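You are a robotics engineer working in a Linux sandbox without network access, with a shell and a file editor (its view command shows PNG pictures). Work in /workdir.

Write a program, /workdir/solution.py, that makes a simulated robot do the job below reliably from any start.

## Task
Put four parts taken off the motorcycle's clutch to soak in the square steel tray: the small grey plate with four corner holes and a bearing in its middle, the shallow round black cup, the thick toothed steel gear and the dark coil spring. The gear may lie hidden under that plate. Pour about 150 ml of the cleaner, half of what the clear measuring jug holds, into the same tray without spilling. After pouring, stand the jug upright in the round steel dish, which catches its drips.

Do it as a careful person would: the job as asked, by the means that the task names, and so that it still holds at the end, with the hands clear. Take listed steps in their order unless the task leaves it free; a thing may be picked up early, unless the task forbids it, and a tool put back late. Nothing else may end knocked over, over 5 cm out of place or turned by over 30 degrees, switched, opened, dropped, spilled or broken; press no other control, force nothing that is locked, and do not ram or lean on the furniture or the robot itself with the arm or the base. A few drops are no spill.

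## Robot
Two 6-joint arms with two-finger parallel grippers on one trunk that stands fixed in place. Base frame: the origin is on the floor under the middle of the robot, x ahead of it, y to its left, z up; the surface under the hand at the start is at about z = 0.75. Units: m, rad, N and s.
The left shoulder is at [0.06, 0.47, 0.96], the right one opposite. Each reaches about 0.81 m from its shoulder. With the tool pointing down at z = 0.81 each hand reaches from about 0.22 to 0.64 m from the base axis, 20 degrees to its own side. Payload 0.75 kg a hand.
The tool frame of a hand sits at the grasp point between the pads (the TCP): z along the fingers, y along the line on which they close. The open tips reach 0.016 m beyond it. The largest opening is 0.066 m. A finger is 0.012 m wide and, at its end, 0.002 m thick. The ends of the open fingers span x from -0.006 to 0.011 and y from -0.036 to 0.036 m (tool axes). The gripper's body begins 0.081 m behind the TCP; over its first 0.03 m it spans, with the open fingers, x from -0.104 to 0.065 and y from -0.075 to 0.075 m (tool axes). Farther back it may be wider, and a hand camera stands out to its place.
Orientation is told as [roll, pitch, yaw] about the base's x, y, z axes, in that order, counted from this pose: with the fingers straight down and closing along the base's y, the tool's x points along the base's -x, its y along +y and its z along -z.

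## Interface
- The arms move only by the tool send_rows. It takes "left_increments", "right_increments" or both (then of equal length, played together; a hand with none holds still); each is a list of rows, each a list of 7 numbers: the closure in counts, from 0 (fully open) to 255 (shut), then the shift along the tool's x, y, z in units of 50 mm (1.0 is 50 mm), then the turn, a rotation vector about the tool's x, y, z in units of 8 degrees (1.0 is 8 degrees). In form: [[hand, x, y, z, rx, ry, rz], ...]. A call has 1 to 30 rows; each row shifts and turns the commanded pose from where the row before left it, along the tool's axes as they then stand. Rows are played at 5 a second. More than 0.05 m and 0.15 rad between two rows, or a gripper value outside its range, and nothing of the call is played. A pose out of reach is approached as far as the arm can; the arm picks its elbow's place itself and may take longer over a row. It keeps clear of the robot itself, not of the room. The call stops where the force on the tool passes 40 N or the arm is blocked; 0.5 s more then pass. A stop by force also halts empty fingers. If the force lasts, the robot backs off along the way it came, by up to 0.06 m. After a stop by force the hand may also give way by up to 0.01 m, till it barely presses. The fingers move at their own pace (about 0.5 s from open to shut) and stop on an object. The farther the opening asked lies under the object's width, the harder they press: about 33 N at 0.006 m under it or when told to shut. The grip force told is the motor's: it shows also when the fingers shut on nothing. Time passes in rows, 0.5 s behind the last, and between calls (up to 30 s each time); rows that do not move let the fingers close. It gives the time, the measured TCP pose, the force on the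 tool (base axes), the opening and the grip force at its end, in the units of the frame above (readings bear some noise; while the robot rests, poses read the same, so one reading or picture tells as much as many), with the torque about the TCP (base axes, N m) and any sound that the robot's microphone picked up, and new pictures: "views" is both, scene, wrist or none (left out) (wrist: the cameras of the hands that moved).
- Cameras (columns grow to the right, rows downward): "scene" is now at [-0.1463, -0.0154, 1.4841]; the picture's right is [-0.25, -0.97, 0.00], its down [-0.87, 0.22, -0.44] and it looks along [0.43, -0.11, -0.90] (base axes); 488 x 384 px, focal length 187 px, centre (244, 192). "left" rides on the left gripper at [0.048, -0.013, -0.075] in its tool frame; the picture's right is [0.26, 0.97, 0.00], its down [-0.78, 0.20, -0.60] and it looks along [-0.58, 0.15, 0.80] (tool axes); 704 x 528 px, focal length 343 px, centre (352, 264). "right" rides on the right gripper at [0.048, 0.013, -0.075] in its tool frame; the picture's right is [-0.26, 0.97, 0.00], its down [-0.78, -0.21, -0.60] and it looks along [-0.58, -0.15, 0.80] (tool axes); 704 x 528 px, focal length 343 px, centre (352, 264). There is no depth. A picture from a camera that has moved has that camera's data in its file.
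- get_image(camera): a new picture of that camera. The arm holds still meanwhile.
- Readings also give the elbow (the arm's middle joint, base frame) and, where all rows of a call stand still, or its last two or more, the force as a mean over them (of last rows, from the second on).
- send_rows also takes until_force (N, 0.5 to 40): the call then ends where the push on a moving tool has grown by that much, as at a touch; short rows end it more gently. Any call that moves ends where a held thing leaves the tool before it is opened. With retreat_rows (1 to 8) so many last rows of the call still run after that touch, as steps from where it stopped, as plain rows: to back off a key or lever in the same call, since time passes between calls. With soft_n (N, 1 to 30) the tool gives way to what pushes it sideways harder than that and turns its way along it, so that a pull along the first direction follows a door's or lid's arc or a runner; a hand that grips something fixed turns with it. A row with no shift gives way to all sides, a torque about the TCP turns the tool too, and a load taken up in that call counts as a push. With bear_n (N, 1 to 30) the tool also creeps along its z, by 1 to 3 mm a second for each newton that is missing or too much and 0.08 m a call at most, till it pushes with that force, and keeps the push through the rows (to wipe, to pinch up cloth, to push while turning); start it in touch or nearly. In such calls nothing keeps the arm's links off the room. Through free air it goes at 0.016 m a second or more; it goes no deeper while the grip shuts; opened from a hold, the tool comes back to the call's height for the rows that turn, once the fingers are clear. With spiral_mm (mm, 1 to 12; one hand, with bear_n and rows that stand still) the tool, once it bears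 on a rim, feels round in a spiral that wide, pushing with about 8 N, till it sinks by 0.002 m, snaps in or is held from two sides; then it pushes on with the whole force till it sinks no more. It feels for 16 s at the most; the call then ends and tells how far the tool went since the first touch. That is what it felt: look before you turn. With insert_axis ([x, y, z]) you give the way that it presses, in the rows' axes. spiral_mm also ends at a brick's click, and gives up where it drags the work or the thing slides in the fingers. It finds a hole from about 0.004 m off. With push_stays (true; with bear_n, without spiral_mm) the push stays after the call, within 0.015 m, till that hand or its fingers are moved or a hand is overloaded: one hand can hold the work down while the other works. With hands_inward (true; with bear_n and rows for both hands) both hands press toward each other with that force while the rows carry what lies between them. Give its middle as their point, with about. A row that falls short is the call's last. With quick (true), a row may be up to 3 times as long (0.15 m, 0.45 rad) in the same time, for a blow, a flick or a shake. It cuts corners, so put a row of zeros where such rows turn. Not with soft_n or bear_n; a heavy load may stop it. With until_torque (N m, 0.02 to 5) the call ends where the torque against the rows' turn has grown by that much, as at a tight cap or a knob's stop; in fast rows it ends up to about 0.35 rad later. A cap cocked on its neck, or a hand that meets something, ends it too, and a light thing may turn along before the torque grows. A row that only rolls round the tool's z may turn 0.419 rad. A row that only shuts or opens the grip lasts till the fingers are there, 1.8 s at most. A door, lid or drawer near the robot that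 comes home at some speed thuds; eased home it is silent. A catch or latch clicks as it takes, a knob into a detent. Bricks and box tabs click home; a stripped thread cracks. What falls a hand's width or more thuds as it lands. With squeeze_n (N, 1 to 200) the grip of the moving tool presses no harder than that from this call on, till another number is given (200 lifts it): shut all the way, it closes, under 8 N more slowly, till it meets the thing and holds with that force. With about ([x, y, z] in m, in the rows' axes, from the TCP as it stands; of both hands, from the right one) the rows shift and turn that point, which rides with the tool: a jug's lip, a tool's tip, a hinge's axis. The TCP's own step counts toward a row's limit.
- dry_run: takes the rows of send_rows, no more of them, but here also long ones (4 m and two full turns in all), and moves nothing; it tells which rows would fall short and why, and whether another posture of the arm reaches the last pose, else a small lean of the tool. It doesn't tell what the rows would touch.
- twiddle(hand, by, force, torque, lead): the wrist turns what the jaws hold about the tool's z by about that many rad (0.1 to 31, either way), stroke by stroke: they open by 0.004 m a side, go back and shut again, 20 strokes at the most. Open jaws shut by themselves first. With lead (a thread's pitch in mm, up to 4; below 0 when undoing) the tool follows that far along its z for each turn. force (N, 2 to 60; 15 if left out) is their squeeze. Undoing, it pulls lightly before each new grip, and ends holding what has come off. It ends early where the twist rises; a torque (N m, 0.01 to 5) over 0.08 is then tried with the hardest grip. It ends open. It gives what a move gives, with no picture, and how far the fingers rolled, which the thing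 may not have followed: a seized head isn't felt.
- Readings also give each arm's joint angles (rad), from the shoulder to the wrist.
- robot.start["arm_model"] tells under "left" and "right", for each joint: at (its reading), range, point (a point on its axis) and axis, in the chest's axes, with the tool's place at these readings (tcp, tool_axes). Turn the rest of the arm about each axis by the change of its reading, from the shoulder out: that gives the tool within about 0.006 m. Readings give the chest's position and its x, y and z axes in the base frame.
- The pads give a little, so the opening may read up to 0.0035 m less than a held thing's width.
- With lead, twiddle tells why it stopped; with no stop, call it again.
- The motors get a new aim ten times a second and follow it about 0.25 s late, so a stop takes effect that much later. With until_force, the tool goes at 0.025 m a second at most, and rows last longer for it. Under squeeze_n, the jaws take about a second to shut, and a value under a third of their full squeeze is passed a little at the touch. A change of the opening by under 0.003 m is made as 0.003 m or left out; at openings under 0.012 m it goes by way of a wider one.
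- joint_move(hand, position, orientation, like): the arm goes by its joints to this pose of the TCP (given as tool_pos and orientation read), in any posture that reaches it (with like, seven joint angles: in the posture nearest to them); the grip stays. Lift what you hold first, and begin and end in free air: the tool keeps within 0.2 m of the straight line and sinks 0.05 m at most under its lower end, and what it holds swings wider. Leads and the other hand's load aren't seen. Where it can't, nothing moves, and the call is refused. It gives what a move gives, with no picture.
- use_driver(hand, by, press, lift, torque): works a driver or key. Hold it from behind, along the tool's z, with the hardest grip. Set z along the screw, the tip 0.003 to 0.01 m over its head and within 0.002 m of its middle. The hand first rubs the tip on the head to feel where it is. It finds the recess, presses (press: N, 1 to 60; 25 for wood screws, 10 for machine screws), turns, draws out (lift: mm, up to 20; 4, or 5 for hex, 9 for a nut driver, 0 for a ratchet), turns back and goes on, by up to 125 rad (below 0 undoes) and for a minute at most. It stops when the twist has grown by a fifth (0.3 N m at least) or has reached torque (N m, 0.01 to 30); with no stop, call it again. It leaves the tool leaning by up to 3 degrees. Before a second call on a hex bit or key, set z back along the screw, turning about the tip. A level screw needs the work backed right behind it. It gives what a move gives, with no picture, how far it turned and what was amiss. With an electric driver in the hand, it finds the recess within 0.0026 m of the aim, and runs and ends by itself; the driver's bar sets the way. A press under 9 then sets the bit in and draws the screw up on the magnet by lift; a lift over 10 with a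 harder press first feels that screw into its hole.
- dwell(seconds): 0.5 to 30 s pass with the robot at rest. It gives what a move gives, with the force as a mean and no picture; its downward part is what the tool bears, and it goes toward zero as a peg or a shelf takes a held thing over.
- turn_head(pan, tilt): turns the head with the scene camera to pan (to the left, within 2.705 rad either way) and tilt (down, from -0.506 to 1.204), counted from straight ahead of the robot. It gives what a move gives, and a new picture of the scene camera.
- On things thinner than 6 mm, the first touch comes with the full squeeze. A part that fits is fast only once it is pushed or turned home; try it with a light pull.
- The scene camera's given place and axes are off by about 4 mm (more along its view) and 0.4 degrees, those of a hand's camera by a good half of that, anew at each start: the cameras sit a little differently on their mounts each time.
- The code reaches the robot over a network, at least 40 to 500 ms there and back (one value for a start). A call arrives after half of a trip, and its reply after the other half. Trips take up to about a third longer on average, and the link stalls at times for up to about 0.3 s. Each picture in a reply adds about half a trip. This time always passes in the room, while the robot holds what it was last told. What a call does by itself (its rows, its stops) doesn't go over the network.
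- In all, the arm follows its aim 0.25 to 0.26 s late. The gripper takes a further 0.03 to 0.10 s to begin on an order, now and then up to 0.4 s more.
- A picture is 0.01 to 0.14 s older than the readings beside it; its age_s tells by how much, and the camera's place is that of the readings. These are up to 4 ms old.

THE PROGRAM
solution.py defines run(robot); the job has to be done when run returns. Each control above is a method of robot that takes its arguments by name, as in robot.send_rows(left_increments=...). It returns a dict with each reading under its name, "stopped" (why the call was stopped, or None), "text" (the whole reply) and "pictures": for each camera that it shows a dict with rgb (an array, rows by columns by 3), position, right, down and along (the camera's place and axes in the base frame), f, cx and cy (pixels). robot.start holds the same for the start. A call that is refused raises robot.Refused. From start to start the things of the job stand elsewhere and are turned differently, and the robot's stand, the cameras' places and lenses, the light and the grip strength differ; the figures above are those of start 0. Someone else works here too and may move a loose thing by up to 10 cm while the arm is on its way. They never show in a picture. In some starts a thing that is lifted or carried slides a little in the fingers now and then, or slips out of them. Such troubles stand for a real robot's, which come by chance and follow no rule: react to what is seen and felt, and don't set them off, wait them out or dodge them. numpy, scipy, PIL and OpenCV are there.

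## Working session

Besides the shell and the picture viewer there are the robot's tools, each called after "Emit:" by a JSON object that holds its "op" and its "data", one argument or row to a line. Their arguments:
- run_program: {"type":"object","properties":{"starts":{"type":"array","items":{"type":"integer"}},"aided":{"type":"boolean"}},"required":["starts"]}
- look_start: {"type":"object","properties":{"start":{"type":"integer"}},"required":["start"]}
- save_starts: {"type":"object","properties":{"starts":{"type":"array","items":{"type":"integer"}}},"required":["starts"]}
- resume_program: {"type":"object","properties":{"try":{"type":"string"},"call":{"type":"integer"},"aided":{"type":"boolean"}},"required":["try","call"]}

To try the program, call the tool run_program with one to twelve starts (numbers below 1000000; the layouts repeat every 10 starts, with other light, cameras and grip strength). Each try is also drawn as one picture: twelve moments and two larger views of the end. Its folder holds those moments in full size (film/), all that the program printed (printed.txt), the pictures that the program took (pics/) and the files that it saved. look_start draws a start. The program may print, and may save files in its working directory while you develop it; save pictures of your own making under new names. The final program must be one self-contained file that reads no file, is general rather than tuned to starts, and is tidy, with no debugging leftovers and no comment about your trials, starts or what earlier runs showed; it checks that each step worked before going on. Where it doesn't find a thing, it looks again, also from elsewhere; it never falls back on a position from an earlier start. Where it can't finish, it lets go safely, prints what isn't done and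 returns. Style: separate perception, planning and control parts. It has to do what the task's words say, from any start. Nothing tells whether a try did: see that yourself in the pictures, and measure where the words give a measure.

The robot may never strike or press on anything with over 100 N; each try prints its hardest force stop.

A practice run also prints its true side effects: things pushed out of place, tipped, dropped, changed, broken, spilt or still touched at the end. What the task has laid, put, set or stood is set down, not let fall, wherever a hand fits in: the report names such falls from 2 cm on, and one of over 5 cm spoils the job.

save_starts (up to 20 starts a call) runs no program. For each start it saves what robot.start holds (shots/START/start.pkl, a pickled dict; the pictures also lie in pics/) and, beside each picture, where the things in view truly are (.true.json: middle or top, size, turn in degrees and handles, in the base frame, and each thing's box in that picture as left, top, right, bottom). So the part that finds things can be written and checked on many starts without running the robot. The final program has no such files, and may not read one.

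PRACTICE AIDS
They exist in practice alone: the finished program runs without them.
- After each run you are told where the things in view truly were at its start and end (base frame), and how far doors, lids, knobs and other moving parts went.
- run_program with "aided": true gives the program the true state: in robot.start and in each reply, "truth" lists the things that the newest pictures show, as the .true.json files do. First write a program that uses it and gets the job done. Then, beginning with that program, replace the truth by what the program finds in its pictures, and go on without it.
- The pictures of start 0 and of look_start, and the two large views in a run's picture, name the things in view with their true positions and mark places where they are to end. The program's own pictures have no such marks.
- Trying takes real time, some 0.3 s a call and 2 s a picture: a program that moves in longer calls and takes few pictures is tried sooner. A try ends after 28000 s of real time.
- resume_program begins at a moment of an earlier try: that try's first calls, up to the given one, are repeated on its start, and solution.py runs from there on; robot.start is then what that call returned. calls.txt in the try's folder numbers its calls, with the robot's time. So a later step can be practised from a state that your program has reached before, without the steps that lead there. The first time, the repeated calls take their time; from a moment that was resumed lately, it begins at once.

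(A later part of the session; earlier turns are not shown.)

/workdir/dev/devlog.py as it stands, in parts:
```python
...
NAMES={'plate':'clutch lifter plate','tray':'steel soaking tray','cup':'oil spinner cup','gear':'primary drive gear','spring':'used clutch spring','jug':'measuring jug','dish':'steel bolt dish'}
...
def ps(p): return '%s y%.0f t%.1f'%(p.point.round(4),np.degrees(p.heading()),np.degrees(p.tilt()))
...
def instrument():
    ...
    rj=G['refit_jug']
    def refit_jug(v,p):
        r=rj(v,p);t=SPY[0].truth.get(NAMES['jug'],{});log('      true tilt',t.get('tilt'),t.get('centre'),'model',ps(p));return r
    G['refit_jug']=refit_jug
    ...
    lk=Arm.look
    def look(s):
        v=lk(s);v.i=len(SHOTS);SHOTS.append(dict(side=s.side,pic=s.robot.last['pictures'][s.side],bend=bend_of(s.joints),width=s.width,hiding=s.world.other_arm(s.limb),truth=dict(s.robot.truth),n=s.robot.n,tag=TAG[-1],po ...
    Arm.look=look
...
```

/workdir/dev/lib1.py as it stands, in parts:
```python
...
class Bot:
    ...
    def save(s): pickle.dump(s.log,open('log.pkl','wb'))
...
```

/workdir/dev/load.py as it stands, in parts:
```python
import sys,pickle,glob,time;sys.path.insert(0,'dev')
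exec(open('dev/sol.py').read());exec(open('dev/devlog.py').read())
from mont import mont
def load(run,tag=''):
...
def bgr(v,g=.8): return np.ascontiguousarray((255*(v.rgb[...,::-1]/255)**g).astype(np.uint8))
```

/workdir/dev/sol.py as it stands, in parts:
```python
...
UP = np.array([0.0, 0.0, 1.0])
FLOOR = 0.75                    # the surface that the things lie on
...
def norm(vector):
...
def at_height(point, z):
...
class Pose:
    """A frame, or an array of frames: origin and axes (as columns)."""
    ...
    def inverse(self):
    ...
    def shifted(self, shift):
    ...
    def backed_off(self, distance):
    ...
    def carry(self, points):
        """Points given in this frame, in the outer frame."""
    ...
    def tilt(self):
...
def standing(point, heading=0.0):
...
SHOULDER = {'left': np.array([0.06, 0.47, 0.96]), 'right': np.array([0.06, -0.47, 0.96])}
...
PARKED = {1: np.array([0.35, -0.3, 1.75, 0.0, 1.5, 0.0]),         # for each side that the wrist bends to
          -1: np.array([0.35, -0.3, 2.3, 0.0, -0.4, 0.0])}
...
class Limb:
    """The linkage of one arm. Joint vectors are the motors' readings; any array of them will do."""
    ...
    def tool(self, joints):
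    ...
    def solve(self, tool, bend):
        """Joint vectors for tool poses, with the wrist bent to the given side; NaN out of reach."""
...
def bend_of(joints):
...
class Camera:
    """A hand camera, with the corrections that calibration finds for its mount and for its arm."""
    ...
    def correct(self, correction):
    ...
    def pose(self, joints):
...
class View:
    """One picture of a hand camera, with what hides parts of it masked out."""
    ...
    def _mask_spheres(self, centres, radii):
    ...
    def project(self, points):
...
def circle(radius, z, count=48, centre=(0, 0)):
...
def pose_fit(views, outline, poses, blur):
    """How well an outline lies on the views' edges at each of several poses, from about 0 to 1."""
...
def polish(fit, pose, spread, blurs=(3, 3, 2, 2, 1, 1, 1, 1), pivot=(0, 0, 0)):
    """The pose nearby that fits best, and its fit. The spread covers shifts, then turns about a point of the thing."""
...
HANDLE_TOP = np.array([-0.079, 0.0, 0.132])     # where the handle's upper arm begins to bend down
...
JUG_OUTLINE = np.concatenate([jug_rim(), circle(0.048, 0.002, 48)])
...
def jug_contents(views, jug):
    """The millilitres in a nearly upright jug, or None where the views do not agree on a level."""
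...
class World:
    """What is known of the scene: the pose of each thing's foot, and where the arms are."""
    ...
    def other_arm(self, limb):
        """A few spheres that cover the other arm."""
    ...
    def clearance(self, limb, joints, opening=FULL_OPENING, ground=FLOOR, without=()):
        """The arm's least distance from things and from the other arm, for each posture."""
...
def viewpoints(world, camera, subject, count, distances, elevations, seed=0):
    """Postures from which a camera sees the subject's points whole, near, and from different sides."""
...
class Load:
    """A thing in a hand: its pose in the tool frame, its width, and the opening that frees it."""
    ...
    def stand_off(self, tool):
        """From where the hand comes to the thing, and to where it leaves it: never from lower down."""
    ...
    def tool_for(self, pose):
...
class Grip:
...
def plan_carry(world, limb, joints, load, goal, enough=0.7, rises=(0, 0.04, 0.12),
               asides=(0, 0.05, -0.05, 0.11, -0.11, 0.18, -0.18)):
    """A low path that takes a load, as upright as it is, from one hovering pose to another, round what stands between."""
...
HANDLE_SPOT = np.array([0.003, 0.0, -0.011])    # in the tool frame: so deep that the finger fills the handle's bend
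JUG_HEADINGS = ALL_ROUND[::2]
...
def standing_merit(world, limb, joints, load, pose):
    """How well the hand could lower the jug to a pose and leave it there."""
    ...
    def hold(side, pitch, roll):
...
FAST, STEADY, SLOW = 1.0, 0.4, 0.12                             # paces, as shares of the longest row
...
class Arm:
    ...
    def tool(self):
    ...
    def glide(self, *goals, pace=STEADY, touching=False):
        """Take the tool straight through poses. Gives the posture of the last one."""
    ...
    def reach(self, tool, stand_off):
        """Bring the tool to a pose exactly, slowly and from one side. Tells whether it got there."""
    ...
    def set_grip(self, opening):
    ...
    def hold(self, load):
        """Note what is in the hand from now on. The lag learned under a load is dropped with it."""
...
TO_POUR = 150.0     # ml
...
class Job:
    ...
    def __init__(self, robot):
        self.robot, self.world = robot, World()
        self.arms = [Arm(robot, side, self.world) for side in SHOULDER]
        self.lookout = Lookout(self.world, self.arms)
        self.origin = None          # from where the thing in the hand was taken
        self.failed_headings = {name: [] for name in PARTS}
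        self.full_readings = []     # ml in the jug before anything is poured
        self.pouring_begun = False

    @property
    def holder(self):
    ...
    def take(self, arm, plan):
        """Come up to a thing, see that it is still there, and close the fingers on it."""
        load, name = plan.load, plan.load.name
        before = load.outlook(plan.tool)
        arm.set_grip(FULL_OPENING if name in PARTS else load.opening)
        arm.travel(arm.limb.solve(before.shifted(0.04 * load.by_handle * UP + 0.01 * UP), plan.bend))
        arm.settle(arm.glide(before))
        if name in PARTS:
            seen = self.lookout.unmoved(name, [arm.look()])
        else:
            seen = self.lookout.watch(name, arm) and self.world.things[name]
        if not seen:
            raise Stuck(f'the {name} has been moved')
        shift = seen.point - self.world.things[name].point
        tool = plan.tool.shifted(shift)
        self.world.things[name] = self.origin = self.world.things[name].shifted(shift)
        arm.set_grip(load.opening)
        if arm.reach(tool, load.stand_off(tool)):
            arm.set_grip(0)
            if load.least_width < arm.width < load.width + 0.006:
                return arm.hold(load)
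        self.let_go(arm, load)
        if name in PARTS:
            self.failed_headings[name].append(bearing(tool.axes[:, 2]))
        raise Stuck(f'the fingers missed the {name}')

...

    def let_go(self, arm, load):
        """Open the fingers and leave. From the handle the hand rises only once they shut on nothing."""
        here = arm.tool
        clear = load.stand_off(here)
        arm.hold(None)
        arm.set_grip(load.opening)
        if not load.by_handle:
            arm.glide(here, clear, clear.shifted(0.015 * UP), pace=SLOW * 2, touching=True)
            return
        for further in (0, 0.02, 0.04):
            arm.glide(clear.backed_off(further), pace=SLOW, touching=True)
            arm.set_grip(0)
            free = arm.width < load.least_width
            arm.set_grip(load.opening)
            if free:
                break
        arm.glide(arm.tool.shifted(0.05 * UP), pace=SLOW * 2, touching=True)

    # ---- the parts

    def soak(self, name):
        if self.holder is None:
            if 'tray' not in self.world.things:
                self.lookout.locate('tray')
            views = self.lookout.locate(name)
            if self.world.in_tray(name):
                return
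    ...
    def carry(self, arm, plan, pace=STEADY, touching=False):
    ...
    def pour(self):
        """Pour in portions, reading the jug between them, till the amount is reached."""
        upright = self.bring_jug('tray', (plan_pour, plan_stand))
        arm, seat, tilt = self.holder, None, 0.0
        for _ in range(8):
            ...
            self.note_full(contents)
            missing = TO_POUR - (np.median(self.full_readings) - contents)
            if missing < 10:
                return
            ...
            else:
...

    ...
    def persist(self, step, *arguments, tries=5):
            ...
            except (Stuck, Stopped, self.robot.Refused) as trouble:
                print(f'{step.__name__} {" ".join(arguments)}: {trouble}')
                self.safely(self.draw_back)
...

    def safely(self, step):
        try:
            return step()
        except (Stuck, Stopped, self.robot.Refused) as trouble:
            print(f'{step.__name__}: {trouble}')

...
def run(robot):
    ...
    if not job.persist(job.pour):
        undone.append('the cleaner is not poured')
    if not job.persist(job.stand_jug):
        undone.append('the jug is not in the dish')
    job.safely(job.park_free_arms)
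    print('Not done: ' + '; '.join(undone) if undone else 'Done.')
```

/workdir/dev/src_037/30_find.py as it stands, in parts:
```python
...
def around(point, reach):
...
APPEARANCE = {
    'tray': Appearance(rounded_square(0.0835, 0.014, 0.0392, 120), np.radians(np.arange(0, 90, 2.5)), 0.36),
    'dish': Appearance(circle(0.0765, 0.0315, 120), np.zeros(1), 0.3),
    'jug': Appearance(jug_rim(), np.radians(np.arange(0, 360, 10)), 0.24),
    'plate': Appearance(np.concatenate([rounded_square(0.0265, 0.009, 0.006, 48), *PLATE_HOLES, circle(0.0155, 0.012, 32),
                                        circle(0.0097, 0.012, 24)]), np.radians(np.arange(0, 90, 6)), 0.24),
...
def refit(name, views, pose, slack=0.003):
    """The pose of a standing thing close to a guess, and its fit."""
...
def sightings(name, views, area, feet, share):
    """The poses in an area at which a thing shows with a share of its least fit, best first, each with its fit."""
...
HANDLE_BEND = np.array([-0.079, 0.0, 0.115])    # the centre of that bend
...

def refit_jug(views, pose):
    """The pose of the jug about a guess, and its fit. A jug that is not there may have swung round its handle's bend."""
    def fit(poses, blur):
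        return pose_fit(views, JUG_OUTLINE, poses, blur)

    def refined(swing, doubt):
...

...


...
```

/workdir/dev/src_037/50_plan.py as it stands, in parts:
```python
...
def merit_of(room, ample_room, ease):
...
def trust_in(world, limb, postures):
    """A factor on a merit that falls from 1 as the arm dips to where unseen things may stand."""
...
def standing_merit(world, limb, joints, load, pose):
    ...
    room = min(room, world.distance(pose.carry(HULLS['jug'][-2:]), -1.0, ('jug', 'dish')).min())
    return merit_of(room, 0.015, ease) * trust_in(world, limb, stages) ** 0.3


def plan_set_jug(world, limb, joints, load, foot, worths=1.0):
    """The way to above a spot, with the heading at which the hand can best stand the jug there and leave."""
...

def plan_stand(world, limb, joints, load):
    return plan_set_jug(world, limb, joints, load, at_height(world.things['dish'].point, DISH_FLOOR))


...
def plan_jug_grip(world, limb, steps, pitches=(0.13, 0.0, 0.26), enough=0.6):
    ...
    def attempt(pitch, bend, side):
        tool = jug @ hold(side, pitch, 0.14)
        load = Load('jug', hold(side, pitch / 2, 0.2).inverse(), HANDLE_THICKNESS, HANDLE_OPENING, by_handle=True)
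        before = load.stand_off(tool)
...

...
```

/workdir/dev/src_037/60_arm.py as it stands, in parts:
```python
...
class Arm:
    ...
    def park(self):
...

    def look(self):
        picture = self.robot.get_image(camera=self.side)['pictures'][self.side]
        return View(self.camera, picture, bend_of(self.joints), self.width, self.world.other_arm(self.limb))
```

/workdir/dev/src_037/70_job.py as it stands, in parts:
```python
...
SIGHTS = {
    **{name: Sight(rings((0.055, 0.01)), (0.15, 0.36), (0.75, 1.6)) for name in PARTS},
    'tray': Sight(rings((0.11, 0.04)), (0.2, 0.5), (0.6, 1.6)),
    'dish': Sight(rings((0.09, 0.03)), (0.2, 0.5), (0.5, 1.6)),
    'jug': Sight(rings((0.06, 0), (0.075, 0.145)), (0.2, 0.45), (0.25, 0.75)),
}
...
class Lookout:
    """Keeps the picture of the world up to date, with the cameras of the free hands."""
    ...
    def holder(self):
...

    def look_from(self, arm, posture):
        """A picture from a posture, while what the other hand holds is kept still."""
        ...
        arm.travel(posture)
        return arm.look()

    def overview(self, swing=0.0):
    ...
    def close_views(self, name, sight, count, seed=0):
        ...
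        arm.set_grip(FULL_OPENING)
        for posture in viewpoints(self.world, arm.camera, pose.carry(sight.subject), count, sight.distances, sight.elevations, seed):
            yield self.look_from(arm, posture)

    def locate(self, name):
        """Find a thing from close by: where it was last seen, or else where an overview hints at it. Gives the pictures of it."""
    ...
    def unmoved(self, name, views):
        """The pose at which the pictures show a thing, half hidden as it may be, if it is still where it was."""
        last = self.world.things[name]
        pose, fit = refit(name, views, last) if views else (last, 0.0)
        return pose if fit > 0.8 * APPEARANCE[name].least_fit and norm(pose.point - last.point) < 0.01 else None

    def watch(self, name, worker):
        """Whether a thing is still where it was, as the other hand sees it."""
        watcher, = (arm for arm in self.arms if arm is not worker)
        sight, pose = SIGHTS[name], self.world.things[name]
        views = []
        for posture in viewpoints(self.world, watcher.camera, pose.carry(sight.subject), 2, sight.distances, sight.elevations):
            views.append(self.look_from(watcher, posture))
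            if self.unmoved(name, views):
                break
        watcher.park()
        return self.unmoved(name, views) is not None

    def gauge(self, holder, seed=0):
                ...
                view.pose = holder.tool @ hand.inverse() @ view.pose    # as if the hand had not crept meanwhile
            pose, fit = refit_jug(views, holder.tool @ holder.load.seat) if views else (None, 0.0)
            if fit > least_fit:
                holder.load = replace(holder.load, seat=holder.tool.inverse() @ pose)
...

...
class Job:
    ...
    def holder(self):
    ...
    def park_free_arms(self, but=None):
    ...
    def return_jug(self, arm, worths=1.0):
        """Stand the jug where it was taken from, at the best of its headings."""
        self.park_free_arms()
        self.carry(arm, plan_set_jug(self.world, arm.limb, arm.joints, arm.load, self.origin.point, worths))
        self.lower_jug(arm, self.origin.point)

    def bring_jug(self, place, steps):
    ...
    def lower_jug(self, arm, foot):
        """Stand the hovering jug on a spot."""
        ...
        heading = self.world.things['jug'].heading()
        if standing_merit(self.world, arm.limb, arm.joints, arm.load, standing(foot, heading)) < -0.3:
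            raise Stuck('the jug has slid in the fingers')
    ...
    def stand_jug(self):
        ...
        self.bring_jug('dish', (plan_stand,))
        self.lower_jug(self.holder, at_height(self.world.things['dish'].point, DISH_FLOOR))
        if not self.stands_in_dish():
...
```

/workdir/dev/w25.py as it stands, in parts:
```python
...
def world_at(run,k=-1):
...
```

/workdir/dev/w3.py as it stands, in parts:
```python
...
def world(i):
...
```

```bash
cd /workdir; cat dev/mont.py; cat > /tmp/v.py <<'EOF'
exec(open('dev/load.py').read())
V=load('runs/038_start82')
ims=[]
for k in (161,162,163,176,177,178):
    v=V[k];im=bgr(v)
    for p,c in ((standing([.4143,.2133,.8199],np.radians(159)),(0,255,0)),(standing([.4128,.2118,.8429],np.radians(165)),(0,0,255))):
        for q in v.project(p.carry(JUG_OUTLINE[::3,:3])): cv2.circle(im,(int(q[0]),int(q[1])),1,c,-1)
    ims.append(im)
cv2.imwrite('/tmp/a.png',cv2.resize(np.vstack([np.hstack(ims[:3]),np.hstack(ims[3:])]),None,fx=.8,fy=.8,interpolation=cv2.INTER_AREA))
EOF
timeout 200 python3 /tmp/v.py
```

```text
import sys,cv2,numpy as np
def mont(files,cols,w=None,labels=None):
    ims=[cv2.imread(f) if isinstance(f,str) else f for f in files]
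    if w is None: w=max(i.shape[1] for i in ims)
    ims=[cv2.resize(i,(w,int(i.shape[0]*w/i.shape[1])),interpolation=cv2.INTER_AREA if w<i.shape[1] else cv2.INTER_CUBIC) for i in ims]
    h=max(i.shape[0] for i in ims)
    rows=(len(ims)+cols-1)//cols
    M=np.zeros((rows*h,cols*w,3),np.uint8)
    for k,i in enumerate(ims):
        r,c=divmod(k,cols); M[r*h:r*h+i.shape[0],c*w:c*w+w]=i
        l=labels[k] if labels else (files[k][-24:] if isinstance(files[k],str) else str(k))
        cv2.putText(M,l,(c*w+3,r*h+12),0,0.4,(0,255,255),1)
    return M
if __name__=='__main__':
    cv2.imwrite(sys.argv[1],mont(sys.argv[4:],int(sys.argv[2]),int(sys.argv[3])))
```

View /tmp/a.png

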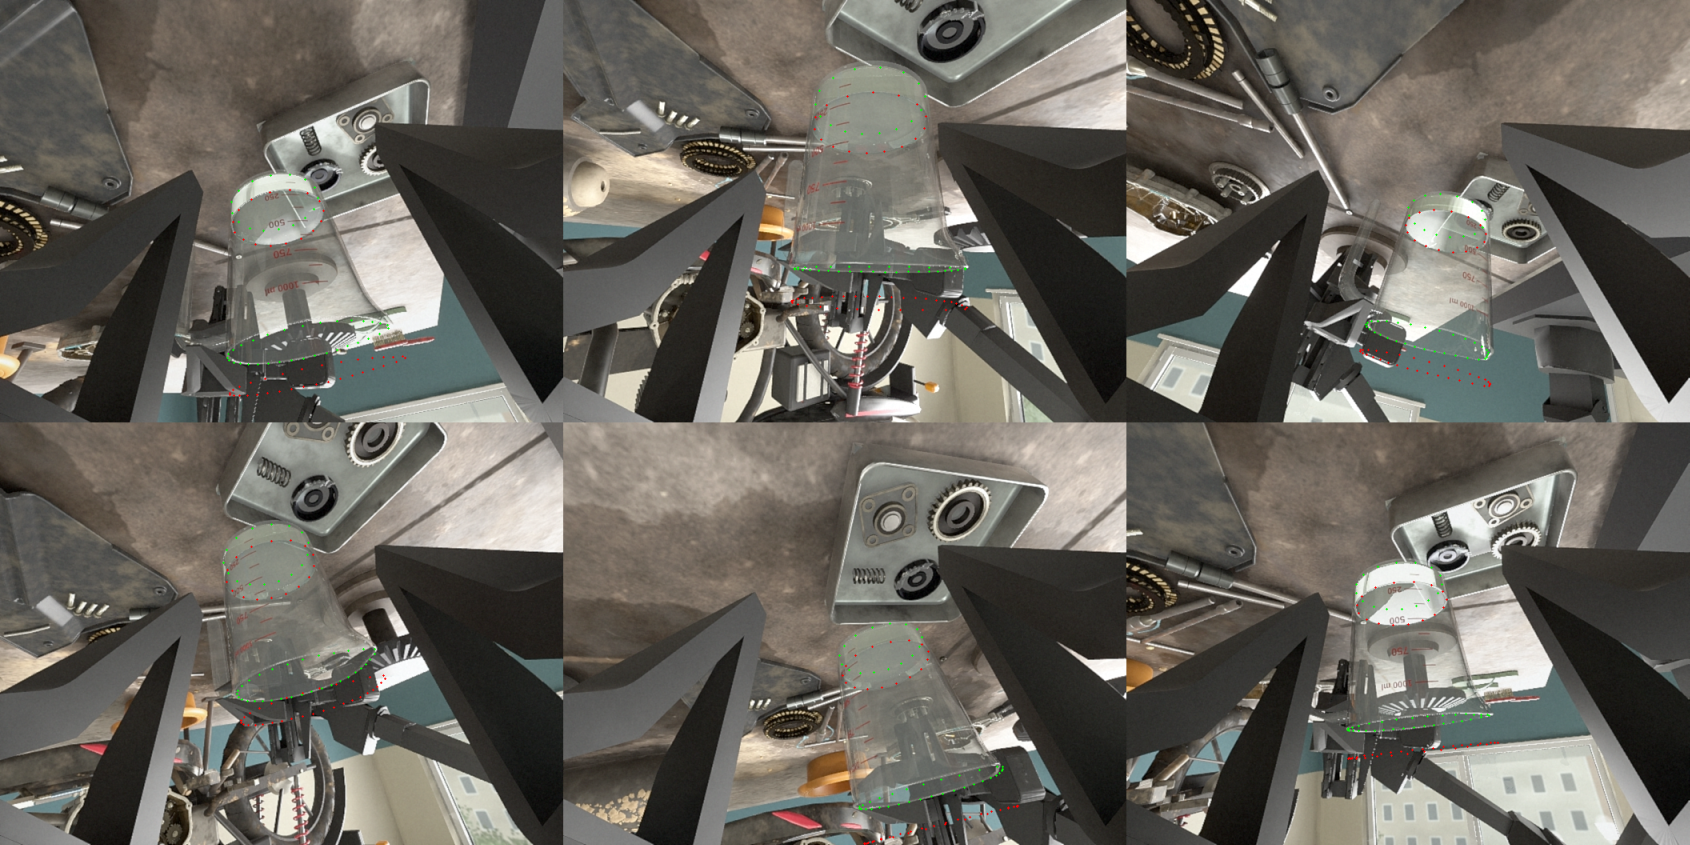

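```bash
cd /workdir; cat > dev/w27.py <<'EOF'
exec(open('dev/load.py').read())
def triplets(run):
    D=pickle.load(open(run+'/data.pkl','rb'));C={h:Camera(Limb(h),D['start']) for h in SHOULDER}
    for h in C: C[h].correct(np.r_[D['corr'][h],np.zeros(17-len(D['corr'][h]))])
    S=[s for s in D['shots'] if s['tag'].startswith('gauge')]
    for k in range(0,len(S)-2,3):
        ss=S[k:k+3];t=ss[-1]['truth'][NAMES['jug']];other='left' if ss[0]['side']=='right' else 'right'
        hands=[C[other].limb.tool(s['postures'][other]) for s in ss]
        def mk(mode):
            out=[]
            for s,h in zip(ss,hands):
                c,r=s['hiding']
                v=View(C[s['side']],s['pic'],s['bend'],s['width'],(c[:0],r[:0]))
                if mode==1:
                    keep=norm(c-v.pose.point)-r<norm(Pose(*s['things']['jug']).carry(.07*UP[None])[0]-v.pose.point);c,r=c[keep],r[keep]
                if mode<2: v._mask_spheres(c,r)
                v.pose=hands[-1]@h.inverse()@v.pose;out.append(v)
            return out
        yield ss[-1]['n'],mk,Pose(*ss[-1]['things']['jug']),hands[-1],t
def local(views,guess,doubt=1.):
    fit=lambda p,b:pose_fit(views,JUG_OUTLINE,p,b)
    rough,_=polish(fit,guess,doubt*np.array([0.004,0.004,0.003,0.07,0.07,0.08]),(6,6,4,4,3,3,2),HANDLE_TOP)
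    return polish(fit,rough,[0.002,0.002,0.001,0.02,0.02,0.03],(2,2,1,1,1,1),pivot=(0,0,0.14))
if __name__=='__main__':
  R=[]
  for run in sys.argv[1:]:
    for n,mk,guess,hand,t in triplets(run):
        if t.get('tilt',0)>4 or guess.tilt()>.1: continue
        z=t['centre'][2]-.0725
        if abs(guess.point[2]-z)>.012: guess=Pose(at_height(guess.point,z),guess.axes)
        row=[]
        for mode in (0,1):
            vs=mk(mode);p,f=local(vs,guess);q,g=local(vs,p.shifted(.024*UP),.5)
            pin=(p.inverse()@hand).carry(HANDLE_SPOT[None])[0]
            row+=[f,g,(p.point[2]-z)*1e3,np.degrees(p.tilt())-t.get('tilt',0),jug_contents(vs,p) or np.nan]
        R.append(row+list(pin*1e3))
    A=np.array(R);R=[]
    np.save('/tmp/g_%s.npy'%run[5:],A)
    print(run[5:],len(A),'mask: f%.2f/%.2f margin%.2f z%.1f±%.1f | depth: f%.2f/%.2f margin%.2f z%.1f±%.1f | none %d %d'%(
        A[:,0].mean(),A[:,0].min(),(A[:,0]-A[:,1]).min(),A[:,2].mean(),A[:,2].std(),A[:,5].mean(),A[:,5].min(),(A[:,5]-A[:,6]).min(),A[:,7].mean(),A[:,7].std(),np.isnan(A[:,4]).sum(),np.isnan(A[:,9]).sum()),
        'pin',A[:,10:].min(0).round(0),A[:,10:].max(0).round(0),flush=True)
EOF
(timeout 550 python3 dev/w27.py runs/038_start82 runs/038_start84 runs/034_start72 runs/034_start73 runs/034_start76 > /tmp/o1 2>&1 &) ; timeout 550 python3 dev/w27.py runs/038_start81 runs/038_start86 runs/034_start77 runs/034_start78 runs/034_start79 runs/034_start85 > /tmp/o2 2>&1; sleep 5; cat /tmp/o1 /tmp/o2
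```

```text
038_start82 23 mask: f0.27/0.19 margin-0.11 z1.3±2.5 | depth: f0.34/0.17 margin-0.10 z0.9±2.9 | none 3 1 pin [-80.  -5. 124.] [-75.   4. 132.]
038_start84 11 mask: f0.31/0.28 margin-0.03 z-0.3±0.4 | depth: f0.34/0.31 margin0.08 z0.0±0.2 | none 0 0 pin [-79.   0. 132.] [-76.   5. 133.]
034_start72 9 mask: f0.28/0.25 margin-0.09 z0.6±0.5 | depth: f0.33/0.29 margin0.09 z0.6±0.3 | none 0 0 pin [-79.   1. 131.] [-76.   6. 132.]
034_start73 8 mask: f0.31/0.29 margin0.04 z0.3±0.5 | depth: f0.34/0.33 margin0.13 z0.3±0.5 | none 0 0 pin [-80.   5. 132.] [-78.  10. 133.]
034_start76 11 mask: f0.32/0.28 margin-0.02 z-0.3±0.5 | depth: f0.37/0.32 margin0.14 z-0.1±0.5 | none 0 0 pin [-77.  -7. 132.] [-72.   1. 133.]
038_start81 24 mask: f0.32/0.30 margin-0.06 z0.3±0.4 | depth: f0.36/0.33 margin-0.00 z0.3±0.5 | none 0 0 pin [-79.  -5. 131.] [-73.   3. 133.]
038_start86 19 mask: f0.34/0.28 margin-0.02 z-0.0±0.6 | depth: f0.35/0.29 margin0.03 z0.0±0.6 | none 0 0 pin [-81.  -2. 132.] [-74.   8. 134.]
034_start77 8 mask: f0.32/0.29 margin0.03 z0.4±0.4 | depth: f0.34/0.29 margin0.09 z0.5±0.4 | none 0 0 pin [-78.  -4. 131.] [-76.   2. 132.]
034_start78 5 mask: f0.33/0.32 margin0.03 z0.1±0.3 | depth: f0.36/0.32 margin0.09 z0.3±0.3 | none 0 0 pin [-78.  -5. 132.] [-75.  -1. 133.]
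034_start79 11 mask: f0.35/0.27 margin0.06 z0.8±0.6 | depth: f0.38/0.28 margin0.09 z0.9±0.6 | none 0 0 pin [-82.   1. 131.] [-74.   5. 132.]
034_start85 11 mask: f0.33/0.29 margin0.03 z0.7±0.7 | depth: f0.35/0.31 margin0.10 z0.9±0.8 | none 2 1 pin [-79.  -2. 131.] [-76.   5. 132.]
```

```bash
cd /workdir; cat > /tmp/e.py <<'EOF'
def sub(p,a,b):
    s=open(p).read();assert s.count(a)==1,(s.count(a),a);open(p,'w').write(s.replace(a,b))
F='dev/src/30_find.py';J='dev/src/70_job.py';A='dev/src/60_arm.py'
sub(F,'''def refit_jug(views, pose):
    """The pose of the jug about a guess, and its fit. A jug that is not there may have swung round its handle's bend."""
    def fit(poses, blur):
        return pose_fit(views, JUG_OUTLINE, poses, blur)
''','''def off_handle(points):
    """How far points in the jug's frame are from where fingers can pinch the handle."""
    x, y, z = np.moveaxis(points - HANDLE_BEND, -1, 0)
    beyond = [np.abs(np.hypot(np.minimum(x, 0), z) - norm(HANDLE_TOP - HANDLE_BEND)) - 0.004, np.abs(y) - 0.014, x - 0.012, -z]
    return np.maximum(beyond, 0).sum(0)


def refit_jug(views, pose, pinch=None):
    """The pose of the jug about a guess, and its fit. A jug that is not there may have swung round its handle's bend."""
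    def fit(poses, blur):
        strain = 0 if pinch is None else off_handle(poses.inverse().carry(pinch[None])[:, 0])
        return pose_fit(views, JUG_OUTLINE, poses, blur) - 20 * strain
''')
sub(A,'''    def look(self):
        picture = self.robot.get_image(camera=self.side)['pictures'][self.side]
        return View(self.camera, picture, bend_of(self.joints), self.width, self.world.other_arm(self.limb))
''','''    def look(self, subject=None):
        """A picture with the other arm masked out, except where that is behind the subject."""
        picture = self.robot.get_image(camera=self.side)['pictures'][self.side]
        centres, radii = self.world.other_arm(self.limb)
        eye = self.camera.pose(self.joints).point
        hiding = norm(centres - eye) - radii < (np.inf if subject is None else norm(subject - eye))
        return View(self.camera, picture, bend_of(self.joints), self.width, (centres[hiding], radii[hiding]))
''')
sub(J,'''    def look_from(self, arm, posture):''','''    def look_from(self, arm, posture, subject=None):''')
sub(J,'''        return arm.look()
''','''        return arm.look(subject)
''')
sub(J,'''        for posture in viewpoints(self.world, arm.camera, pose.carry(sight.subject), count, sight.distances, sight.elevations, seed):
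            yield self.look_from(arm, posture)
''','''        yield from self.views_by(arm, name, sight, count, seed)

    def views_by(self, arm, name, sight, count, seed=0):
        subject = self.world.things[name].carry(sight.subject)
        for posture in viewpoints(self.world, arm.camera, subject, count, sight.distances, sight.elevations, seed):
            yield self.look_from(arm, posture, subject.mean(0))
''')
sub(J,'''        sight, pose = SIGHTS[name], self.world.things[name]
        views = []
        for posture in viewpoints(self.world, watcher.camera, pose.carry(sight.subject), 2, sight.distances, sight.elevations):
            views.append(self.look_from(watcher, posture))
            if self.unmoved(name, views):
                break
        watcher.park()
        return self.unmoved(name, views) is not None
''','''        views, seen = [], None
        for view in self.views_by(watcher, name, SIGHTS[name], 2):
            views.append(view)
            seen = self.unmoved(name, views)
            if seen:
                break
        watcher.park()
        return seen is not None
''')
sub(J,'''        pose, fit = refit(name, views, last) if views else (last, 0.0)
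        return pose if fit > 0.8 * APPEARANCE[name].least_fit and norm(pose.point - last.point) < 0.01 else None
''','''        pose, fit = refit(name, views, last)
        if name == 'tray':      # slid along a side, it still half fits where it was
            pose, fit = max([(pose, fit), *sightings(name, views, around(last.point, 0.11), (FLOOR,), 1.0)], key=fit_of)
        return pose if fit > 0.8 * APPEARANCE[name].least_fit and norm(pose.point - last.point) < 0.01 else None
''')
sub(J,'''            pose, fit = refit_jug(views, holder.tool @ holder.load.seat) if views else (None, 0.0)
''','''            pinch = holder.tool.carry(HANDLE_SPOT[None])[0]
            pose, fit = refit_jug(views, holder.tool @ holder.load.seat, pinch) if views else (None, 0.0)
''')
D='dev/devlog.py'
sub(D,"def refit_jug(v,p):\n        r=rj(v,p);","def refit_jug(v,p,*a):\n        r=rj(v,p,*a);")
sub(D,"    def look(s):\n        v=lk(s);","    def look(s,*a):\n        v=lk(s,*a);")
EOF
python3 /tmp/e.py; dev/build.sh
cat > dev/w28.py <<'EOF'
exec(open('dev/w27.py').read().split("if __name__")[0])
for run in sys.argv[1:]:
    o=[];F=[];seat=None;lastn=-99
    for n,mk,guess,hand,t in triplets(run):
        vs=mk(1);pin=hand.carry(HANDLE_SPOT[None])[0]
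        if seat is not None and off_handle(guess.inverse().carry(pin[None])[0])>.003: guess=hand@seat
        p,f=refit_jug(vs,guess,pin);seat=hand.inverse()@p
        tt=t.get('tilt',0);e=np.degrees(p.tilt())-tt;dz=(p.point[2]-t['centre'][2]+.0725)*1e3 if tt<4 else 0;c=jug_contents(vs,p);F.append(f)
        o.append('%s%s'%('%.0f'%c if c else '-','(t%d %+.0f° z%+.0f f%.2f)'%(tt,e,dz,f) if abs(e)>1.6 or abs(dz)>2.5 or f<.26 or tt>12 else ''))
    print(run[5:],'f%.2f'%np.mean(F),*o,flush=True)
EOF
(timeout 560 python3 dev/w28.py runs/038_start82 runs/037_start5 runs/037_start7 runs/038_start84 > /tmp/o1 2>&1 &) ; timeout 560 python3 dev/w28.py runs/037_start9 runs/037_start12 runs/036_start12 runs/038_start81 runs/034_start85 > /tmp/o2 2>&1; sleep 8; cat /tmp/o1 /tmp/o2
```

```text
038_start82 f0.34 306 296 282 300 204 205 207 208 206 205 199 175 178 155 154 156 149 157 154 146 156 162 160 159 155 150
037_start5 f0.35 292 -(t15 +0° z+0 f0.36) -(t15 +0° z+0 f0.32) - 290 189 196 130 133 144 136 -(t18 +1° z+0 f0.36) 133 134
037_start7 f0.37 -(t59 +0° z+0 f0.35) 282 273 276 283 276 275 -(t23 +0° z+0 f0.36) -(t24 +1° z+0 f0.42) 193 190 191 193 190 189 184 183 175 141 132 131 126
038_start84 f0.34 - 294 299 213 213 189 190 152 158 153 149 149
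037_start9 f0.35 -(t27 +1° z+0 f0.30) 297 293 297 294 297 -(t26 -0° z+0 f0.36) -(t25 +0° z+0 f0.31) 197 197 193 197 194 194 192 184 189 157 149 151 147 152(t1 -0° z+2 f0.25)
037_start12 f0.35 -(t31 -0° z+0 f0.31) 291 295 301 299 297 184 190 158 151 156 150 149
036_start12 f0.31 -(t32 -1° z+0 f0.29) 292 294 299 297 300 - 299 297 296 -(t26 +1° z+0 f0.30) -(t26 +0° z+0 f0.31) 211 208 210 208 209 208 208 208 209 207 207 210 209 212 208 208 208 209 208 211 209 207
038_start81 f0.35 301 303 296 212 211 210 212 211 211 200 208 208 199 198 199 204 196 198 201 190 193 178 174 174 158 157 160 155 160 161 152
034_start85 f0.35 296 311 308 236 241 257 235 - 148 153 145 145 143
```

```bash
cd /workdir; cat > /tmp/t.py <<'EOF'
exec(open('dev/w25.py').read().split("if __name__")[0])
run='runs/038_start84';D=pickle.load(open(run+'/data.pkl','rb'))
k=max(i for i,s in enumerate(D['shots']) if s['n']<=430);W,D=world_at(run,k);limb=W.limbs['right'];W.limbs['left'].posture=PARKED[1]
W.things['dish']=W.things['dish'].shifted(np.array([-.03,-.06,0]))
o=[s for s in D['shots'] if s['tag'].startswith('watch:jug')][-1]['things']['jug'];foot=o[0];print(foot,{k:ps(p) for k,p in W.things.items() if k in('tray','dish','jug')})
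seat=limb.tool(limb.posture).inverse()@W.things['jug'];load=Load('jug',seat,.0095,.03,True);print(seat.inverse().point,seat.inverse().axes.round(2).tolist())
for heading in JUG_HEADINGS:
    pose=standing(foot,heading);down=load.tool_for(pose);above,clear=down.shifted(.065*UP),load.stand_off(down)
    stages=np.array([limb.solve(t,bend_of(limb.posture)) for t in (above,down,clear,clear.shifted(.05*UP))])
    ease=load.ease(limb,stages)
    if ease[:2].min()>-.1: print('%4.0f'%np.degrees(heading),ease.round(2),W.clearance(limb,stages,.03,.78,('jug',)).round(3),'%.2f'%standing_merit(W,limb,limb.posture,load,pose),'%.2f'%plan_carry(W,limb,limb.posture,load,standing(at_height(foot,.815),heading)).merit)
EOF
timeout 200 python3 /tmp/t.py; grep "take right" runs/038_start84/log.txt
```

```text
[ 0.3413 -0.1342  0.7502] {'tray': '[0.3067 0.1074 0.7508] y10 t0.0', 'dish': '[ 0.4625 -0.2795  0.751 ] y0 t0.0', 'jug': '[ 0.3042 -0.0357  0.8206] y91 t0.6'}
[-0.0747 -0.0059  0.1333] [[-0.98, 0.2, 0.01], [-0.02, -0.04, -1.0], [-0.2, -0.98, 0.04]]
  30 [-0.03  0.03 -0.06 -0.11] [ 0.052 -0.002  0.002  0.026] -inf -0.04
  40 [0.11 0.17 0.09 0.04] [ 0.049 -0.002 -0.009  0.021] -0.58 0.73
  50 [0.24 0.29 0.23 0.18] [ 0.048 -0.002 -0.017  0.02 ] -1.12 0.99
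  60 [0.36 0.4  0.36 0.31] [ 0.05  -0.002 -0.02   0.02 ] -1.33 0.99
  70 [0.47 0.44 0.45 0.43] [ 0.055 -0.002 -0.018  0.02 ] -1.21 0.99
  80 [0.41 0.45 0.45 0.42] [ 0.062 -0.002 -0.011  0.021] -0.75 1.00
  90 [0.29 0.34 0.29 0.25] [ 0.063 -0.002  0.     0.024] -0.15 1.00
 100 [0.2  0.25 0.15 0.11] [ 0.063 -0.002  0.006  0.033] -0.15 1.00
 110 [0.14 0.2  0.05 0.01] [ 0.063 -0.002  0.006  0.044] -0.13 0.96
 120 [ 0.13  0.15 -0.   -0.05] [0.067 0.009 0.006 0.056] -inf 0.85
 140 [0.18 0.17 0.07 0.03] [0.085 0.021 0.025 0.073] 0.16 -inf
 150 [0.31 0.35 0.19 0.15] [0.085 0.021 0.025 0.075] 0.53 -inf
 160 [0.43 0.41 0.33 0.3 ] [0.085 0.02  0.025 0.075] 0.53 -inf
 170 [0.41 0.38 0.46 0.46] [0.084 0.019 0.024 0.074] 0.53 -inf
 180 [0.37 0.34 0.4  0.42] [0.084 0.019 0.025 0.075] 0.53 -inf
 190 [0.32 0.29 0.34 0.36] [0.084 0.019 0.025 0.075] 0.62 -inf
 200 [0.27 0.25 0.27 0.29] [0.085 0.021 0.025 0.075] 1.00 -inf
 210 [0.23 0.21 0.21 0.22] [0.085 0.021 0.024 0.074] 1.00 -inf
 220 [0.18 0.14 0.12 0.16] [0.085 0.021 0.025 0.075] 0.81 -inf
 230 [ 0.13  0.05 -0.01  0.08] [0.085 0.021 0.025 0.075] 0.04 -inf
 240 [ 0.03 -0.05 -0.22 -0.12] [0.085 0.021 0.025 0.075] -inf -inf
> 80 217s take right Plan(0.99 [ 0.481 -0.052  0.772] h35 l0.10)
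> 273 692s take right Plan(0.79 [ 0.299 -0.216  0.879] h6 l1.31)
> 320 798s take right Plan(0.57 [ 0.35 -0.21  0.88] h0 l1.31)
```

```bash
cd /workdir; for d in runs/034* runs/038*; do echo ${d#runs/} $(grep -E "take (left|right) Plan.* 0.8[78][0-9]*\] h.* l1|set_down .* 0.8[5-9][0-9]*\]" $d/log.txt | sed -E 's/.*take (.).*Plan\(([0-9.]+).* (l[0-9.]+).*/\1 m\2 \3/; s/.*set_down.* (t[0-9.]+)/\1/'); done; sed -i 's/hold(side, pitch \/ 2, 0.2)/hold(side, 0, 0.2)/' dev/src/50_plan.py; timeout 280 python3 dev/w3.py 0 1 2 3 4 > /tmp/o1 & (cd /workdir; timeout 280 python3 dev/w3.py 5 6 7 8 9 > /tmp/o2); wait; cat /tmp/o1 /tmp/o2 | cut -c1-210; dev/build.sh;  timeout 280 python3 dev/w3.py 0 1 2 3 4 > /tmp/o1 & (cd /workdir; timeout 280 python3 dev/w3.py 5 6 7 8 9 > /tmp/o2); wait; echo; cat /tmp/o1 /tmp/o2 | cut -c1-210
```

```text
034_start72 l m0.91 l1.44 t87.1 r m0.62 l1.44
034_start73 r m0.38 l1.57 t89.4
034_start76 r m0.21 l1.57 t88.5
034_start77 r m0.79 l1.44 t89.4
034_start78
034_start79 r m0.30 l1.57 t89.0
034_start85 l m0.76 l1.44 t87.1 r m0.80 l1.44 t94.1
038_start81 r m0.24 l1.57 r m0.23 l1.57 t83.1 r m0.24 l1.57 t88.4 r m0.93 l1.44 t92.5
038_start82 l m0.91 l1.44 l m0.76 l1.44 t95.0 t87.3 r m0.78 l1.44 t93.5
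038_start84 r m0.79 l1.31 r m0.57 l1.31 t87.7
038_start86 r m0.20 l1.57 r m0.19 l1.57 t89.3 r m0.19 l1.57 t88.4 r m0.90 l1.44
0 right 2 3s Plan(0.47 [ 0.4   -0.16   0.881] h1 l1.44) 1 jugx-0.05 ['0.49 y120 off32 M1.12 wrist[ 0.25 -0.1   0.96]', '0.97 y90 off0 M0.00 wrist[ 0.37 -0.29  0.96]']
1 right 2 0s Plan(0.27 [ 0.4   -0.111  0.882] h0 l1.57) 1 jugx-0.05 ['0.27 y120 off32 M1.16 wrist[ 0.27 -0.08  0.95]', '0.93 y100 off0 M0.00 wrist[ 0.38 -0.31  0.95]']
2 right 2 0s Plan(-inf )
2 left 2 1s Plan(-inf )
2 left 1 1s Plan(-inf )
3 right 2 3s Plan(0.40 [ 0.4   -0.16   0.881] h1 l1.44) 1 jugx-0.05 ['0.42 y120 off32 M1.13 wrist[ 0.25 -0.09  0.96]', '0.98 y100 off0 M0.00 wrist[ 0.37 -0.28  0.96]']
4 right 2 0s Plan(0.47 [ 0.35 -0.21  0.88] h2 l1.31) 1 jugx-0.05 ['1.00 y90 off0 M0.97 wrist[ 0.12 -0.12  0.98]', '1.00 y90 off0 M0.00 wrist[ 0.3  -0.3   0.97]']
5 right 2 0s Plan(-inf )
5 left 2 2s Plan(-inf )
5 left 1 1s Plan(0.76 [0.226 0.055 0.881] h-125 l1.44) -1 jugx-0.05 ['0.90 y80 off0 M0.80 wrist[0.11 0.11 0.96]']
6 right 2 1s Plan(0.19 [ 0.4   -0.161  0.882] h0 l1.57) 1 jugx-0.05 ['0.19 y120 off32 M1.18 wrist[ 0.24 -0.06  0.95]', '0.88 y60 off0 M0.00 wrist[ 0.32 -0.27  0.95]']
6 left 2 0s Plan(-inf )
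6 left 1 0s Plan(-inf )
7 right 2 0s Plan(0.79 [ 0.4   -0.16   0.881] h1 l1.44) 1 jugx-0.05 ['0.83 y100 off32 M1.02 wrist[ 0.21 -0.13  0.96]', '0.97 y60 off0 M0.00 wrist[ 0.36 -0.28  0.96]']
8 right 2 1s Plan(0.57 [ 0.35 -0.16  0.88] h2 l1.31) 1 jugx-0.05 ['0.95 y120 off0 M1.05 wrist[ 0.25 -0.14  0.98]', '0.98 y100 off0 M0.00 wrist[ 0.35 -0.29  0.97]']
9 right 2 0s Plan(0.20 [ 0.35  -0.161  0.882] h0 l1.57) 1 jugx-0.05 ['0.29 y120 off32 M1.16 wrist[ 0.2  -0.06  0.95]', '0.97 y90 off0 M0.00 wrist[ 0.33 -0.32  0.95]']
9 left 2 0s Plan(-inf )
9 left 1 0s Plan(-inf )

0 right 2 4s Plan(0.50 [ 0.4   -0.16   0.881] h1 l1.44) 1 jugx-0.05 ['0.53 y120 off32 M1.11 wrist[ 0.25 -0.1   0.95]', '0.97 y90 off0 M0.00 wrist[ 0.37 -0.29  0.95]']
1 right 2 1s Plan(0.27 [ 0.4   -0.111  0.882] h0 l1.57) 1 jugx-0.05 ['0.27 y120 off32 M1.16 wrist[ 0.27 -0.08  0.95]', '0.93 y100 off0 M0.00 wrist[ 0.38 -0.31  0.95]']
2 right 2 0s Plan(-inf )
2 left 2 1s Plan(-inf )
2 left 1 1s Plan(-inf )
3 right 2 4s Plan(0.43 [ 0.4   -0.16   0.881] h1 l1.44) 1 jugx-0.05 ['0.45 y120 off32 M1.13 wrist[ 0.25 -0.09  0.95]', '0.98 y100 off0 M0.00 wrist[ 0.37 -0.28  0.95]']
4 right 2 0s Plan(0.47 [ 0.35 -0.21  0.88] h2 l1.31) 1 jugx-0.05 ['1.00 y90 off0 M0.95 wrist[ 0.12 -0.11  0.95]', '1.00 y90 off0 M0.00 wrist[ 0.3  -0.3   0.95]']
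5 right 2 0s Plan(-inf )
5 left 2 2s Plan(-inf )
5 left 1 1s Plan(0.76 [0.226 0.055 0.881] h-125 l1.44) -1 jugx-0.05 ['0.90 y80 off0 M0.80 wrist[0.11 0.11 0.95]']
6 right 2 1s Plan(0.19 [ 0.4   -0.161  0.882] h0 l1.57) 1 jugx-0.05 ['0.19 y120 off32 M1.18 wrist[ 0.24 -0.06  0.95]', '0.88 y60 off0 M0.00 wrist[ 0.32 -0.27  0.95]']
6 left 2 0s Plan(-inf )
6 left 1 0s Plan(-inf )
7 right 2 0s Plan(0.80 [ 0.4   -0.16   0.881] h1 l1.44) 1 jugx-0.05 ['0.84 y90 off32 M1.03 wrist[ 0.18 -0.1   0.95]', '0.97 y60 off0 M0.00 wrist[ 0.36 -0.28  0.95]']
8 right 2 0s Plan(0.57 [ 0.35 -0.16  0.88] h2 l1.31) 1 jugx-0.05 ['0.99 y110 off0 M1.04 wrist[ 0.21 -0.12  0.95]', '0.99 y100 off0 M0.00 wrist[ 0.35 -0.28  0.95]']
9 right 2 0s Plan(0.23 [ 0.35 -0.16  0.88] h2 l1.31) 1 jugx-0.05 ['0.29 y120 off32 M1.16 wrist[ 0.2  -0.06  0.95]', '0.97 y90 off0 M0.00 wrist[ 0.33 -0.32  0.95]']
9 left 2 0s Plan(-inf )
9 left 1 0s Plan(-inf )
```

```bash
cd /workdir; cat > /tmp/e.py <<'EOF'
def sub(p,a,b):
    s=open(p).read();assert s.count(a)==1,(s.count(a),a);open(p,'w').write(s.replace(a,b))
P='dev/src/50_plan.py';J='dev/src/70_job.py'
sub(P,"    return merit_of(room, 0.015, ease) * trust_in(world, limb, stages) ** 0.3\n","    return merit_of(room + 0.005, 0.02, ease) * trust_in(world, limb, stages) ** 0.3\n")
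sub(J,"standing(foot, heading)) < -0.3:","standing(foot, heading)) < -0.15:")
sub(J,'''        """Stand the jug where it was taken from, at the best of its headings."""
        self.park_free_arms()
        self.carry(arm, plan_set_jug(self.world, arm.limb, arm.joints, arm.load, self.origin.point, worths))
        self.lower_jug(arm, self.origin.point)
''','''        """Stand the jug where it was taken from, at the best of its headings, or else in the dish."""
        self.park_free_arms()
        foot = self.origin.point
        plan = plan_set_jug(self.world, arm.limb, arm.joints, arm.load, foot, worths)
        if plan.merit <= 0:
            self.lookout.locate('dish')
            self.park_free_arms()
            foot, plan = dish_spot(self.world), plan_stand(self.world, arm.limb, arm.joints, arm.load)
        self.carry(arm, plan)
        self.lower_jug(arm, foot)
''')
sub(J,"self.lower_jug(self.holder, at_height(self.world.things['dish'].point, DISH_FLOOR))","self.lower_jug(self.holder, dish_spot(self.world))")
sub(P,'''def plan_stand(world, limb, joints, load):
    return plan_set_jug(world, limb, joints, load, at_height(world.things['dish'].point, DISH_FLOOR))
''','''def dish_spot(world):
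    return at_height(world.things['dish'].point, DISH_FLOOR)


def plan_stand(world, limb, joints, load):
    return plan_set_jug(world, limb, joints, load, dish_spot(world))
''')
EOF
python3 /tmp/e.py; dev/build.sh; timeout 200 python3 /tmp/t.py | sed -n 8,12p
cat > dev/w29.py <<'EOF'
# tray: does `unmoved` tell a shifted belief from the right one?
exec(open('dev/load.py').read())
for run in sys.argv[1:]:
    V=load(run,'watch:tray');W=World();L=Lookout(W,[]);ok=0;miss=[];t=time.time()
    for v in V[:8]:
        p=Pose(*v.shot['things']['tray']);W.things['tray']=p;good=L.unmoved('tray',[v]) is not None;ok+=good
        if not good: continue
        for d in ((.02,0),(0,-.05),(.09,0)):
            W.things['tray']=p.shifted(p.axes@[*d,0])
            if L.unmoved('tray',[v]) is not None: miss.append(d)
    print(run,'seen',ok,'of',len(V[:8]),'missed shifts',miss,'%.0fs'%(time.time()-t),flush=True)
EOF
(timeout 400 python3 dev/w29.py runs/034_start7[236] > /tmp/o1 2>&1 &); timeout 400 python3 dev/w29.py runs/034_start7[789] runs/034_start85; sleep 3; cat /tmp/o1
```

```text
  80 [0.41 0.45 0.45 0.42] [ 0.062 -0.002 -0.011  0.021] -0.31 1.00
  90 [0.29 0.34 0.29 0.25] [ 0.063 -0.002  0.     0.024] 0.14 1.00
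 100 [0.2  0.25 0.15 0.11] [ 0.063 -0.002  0.006  0.033] 0.14 1.00
 110 [0.14 0.2  0.05 0.01] [ 0.063 -0.002  0.006  0.044] 0.15 0.96
 120 [ 0.13  0.15 -0.   -0.05] [0.067 0.009 0.006 0.056] -inf 0.85
runs/034_start77 seen 7 of 7 missed shifts [] 7s
runs/034_start78 seen 7 of 7 missed shifts [] 7s
runs/034_start79 seen 8 of 8 missed shifts [] 8s
runs/034_start85 seen 7 of 7 missed shifts [] 7s
runs/034_start72 seen 7 of 7 missed shifts [] 7s
runs/034_start73 seen 7 of 7 missed shifts [] 7s
runs/034_start76 seen 8 of 8 missed shifts [] 8s
```

```bash
cd /workdir; cat > /tmp/e.py <<'EOF'
def sub(p,a,b):
    s=open(p).read();assert s.count(a)==1,(s.count(a),a);open(p,'w').write(s.replace(a,b))
J='dev/src/70_job.py'
s=open(J).read()
sub(J,s[s.index("    def let_go(self, arm, load):"):s.index("    # ---- the parts")],'''    def let_go(self, arm, load):
        here = arm.tool
        clear = load.stand_off(here)
        arm.hold(None)
        arm.set_grip(load.opening)
        if load.by_handle:
            self.leave_handle(arm, load, clear)
        else:
            arm.glide(here, clear, clear.shifted(0.015 * UP), pace=SLOW * 2, touching=True)

    def leave_handle(self, arm, load, clear):
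        """Draw the fingers out of the handle, and rise only once they shut on nothing."""
        for further in (0, 0.02, 0.04):
            arm.glide(clear.backed_off(further), pace=SLOW, touching=True)
            arm.set_grip(0)
            free = arm.width < load.least_width
            arm.set_grip(load.opening)
            if free:
                break
        arm.glide(arm.tool.shifted(0.05 * UP), pace=SLOW * 2, touching=True)

''')
sub(J,"        if arm.reach(tool, load.stand_off(tool)):","        if self.safely(arm.reach, tool, load.stand_off(tool)):")
sub(J,'''    def safely(self, step):
        try:
            return step()
''','''    def safely(self, step, *arguments):
        """Do a step once. Gives what it gives, or None after a mishap."""
        try:
            return step(*arguments)
''')
sub(J,'''        self.pouring_begun = False
''','''        self.pouring_begun = False
        self.poured = 0.0           # ml
''')
sub(J,'''            missing = TO_POUR - (np.median(self.full_readings) - contents)
''','''            self.poured = np.median(self.full_readings) - contents
            missing = TO_POUR - self.poured
''')
sub(J,'''        undone.append('the cleaner is not poured')
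''','''        undone.append(f'only about {job.poured:.0f} ml of the cleaner are known to be poured')
''')
sub(J,'''    print('Not done: ' + '; '.join(undone) if undone else 'Done.')''','''    print('Not done: ' + '; '.join(undone) if undone else f'Done, with about {job.poured:.0f} ml poured.')''')
sub(J,'''                print(f'{step.__name__} {" ".join(arguments)}: {trouble}')''','''                print(f'{" ".join((step.__name__, *arguments))}: {trouble}')''')
EOF
python3 /tmp/e.py; dev/build.sh && cp dev/sol.py solution.py; python3 -m pyflakes solution.py 2>&1 | head; awk 'length>135' solution.py | wc -l; wc solution.py; grep -n -i -E "trial|start [0-9]|debug|truth|open\(|layout" solution.py; python3 - <<'EOF'
import ast,re
s=open('/workdir/solution.py').read();t=ast.parse(s)
names=[n.name for n in ast.walk(t) if isinstance(n,(ast.FunctionDef,ast.ClassDef))]+[x.id for n in t.body if isinstance(n,ast.Assign) for tg in n.targets for x in ast.walk(tg) if isinstance(x,ast.Name)]
print([n for n in set(names) if len(re.findall(r'\b'+n+r'\b',s))<2 and not n.startswith('__')])
EOF
cp -r dev/src dev/src_039
```

```text
python3.13: No module named pyflakes
0
 2054 11040 96295 solution.py
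[]
```

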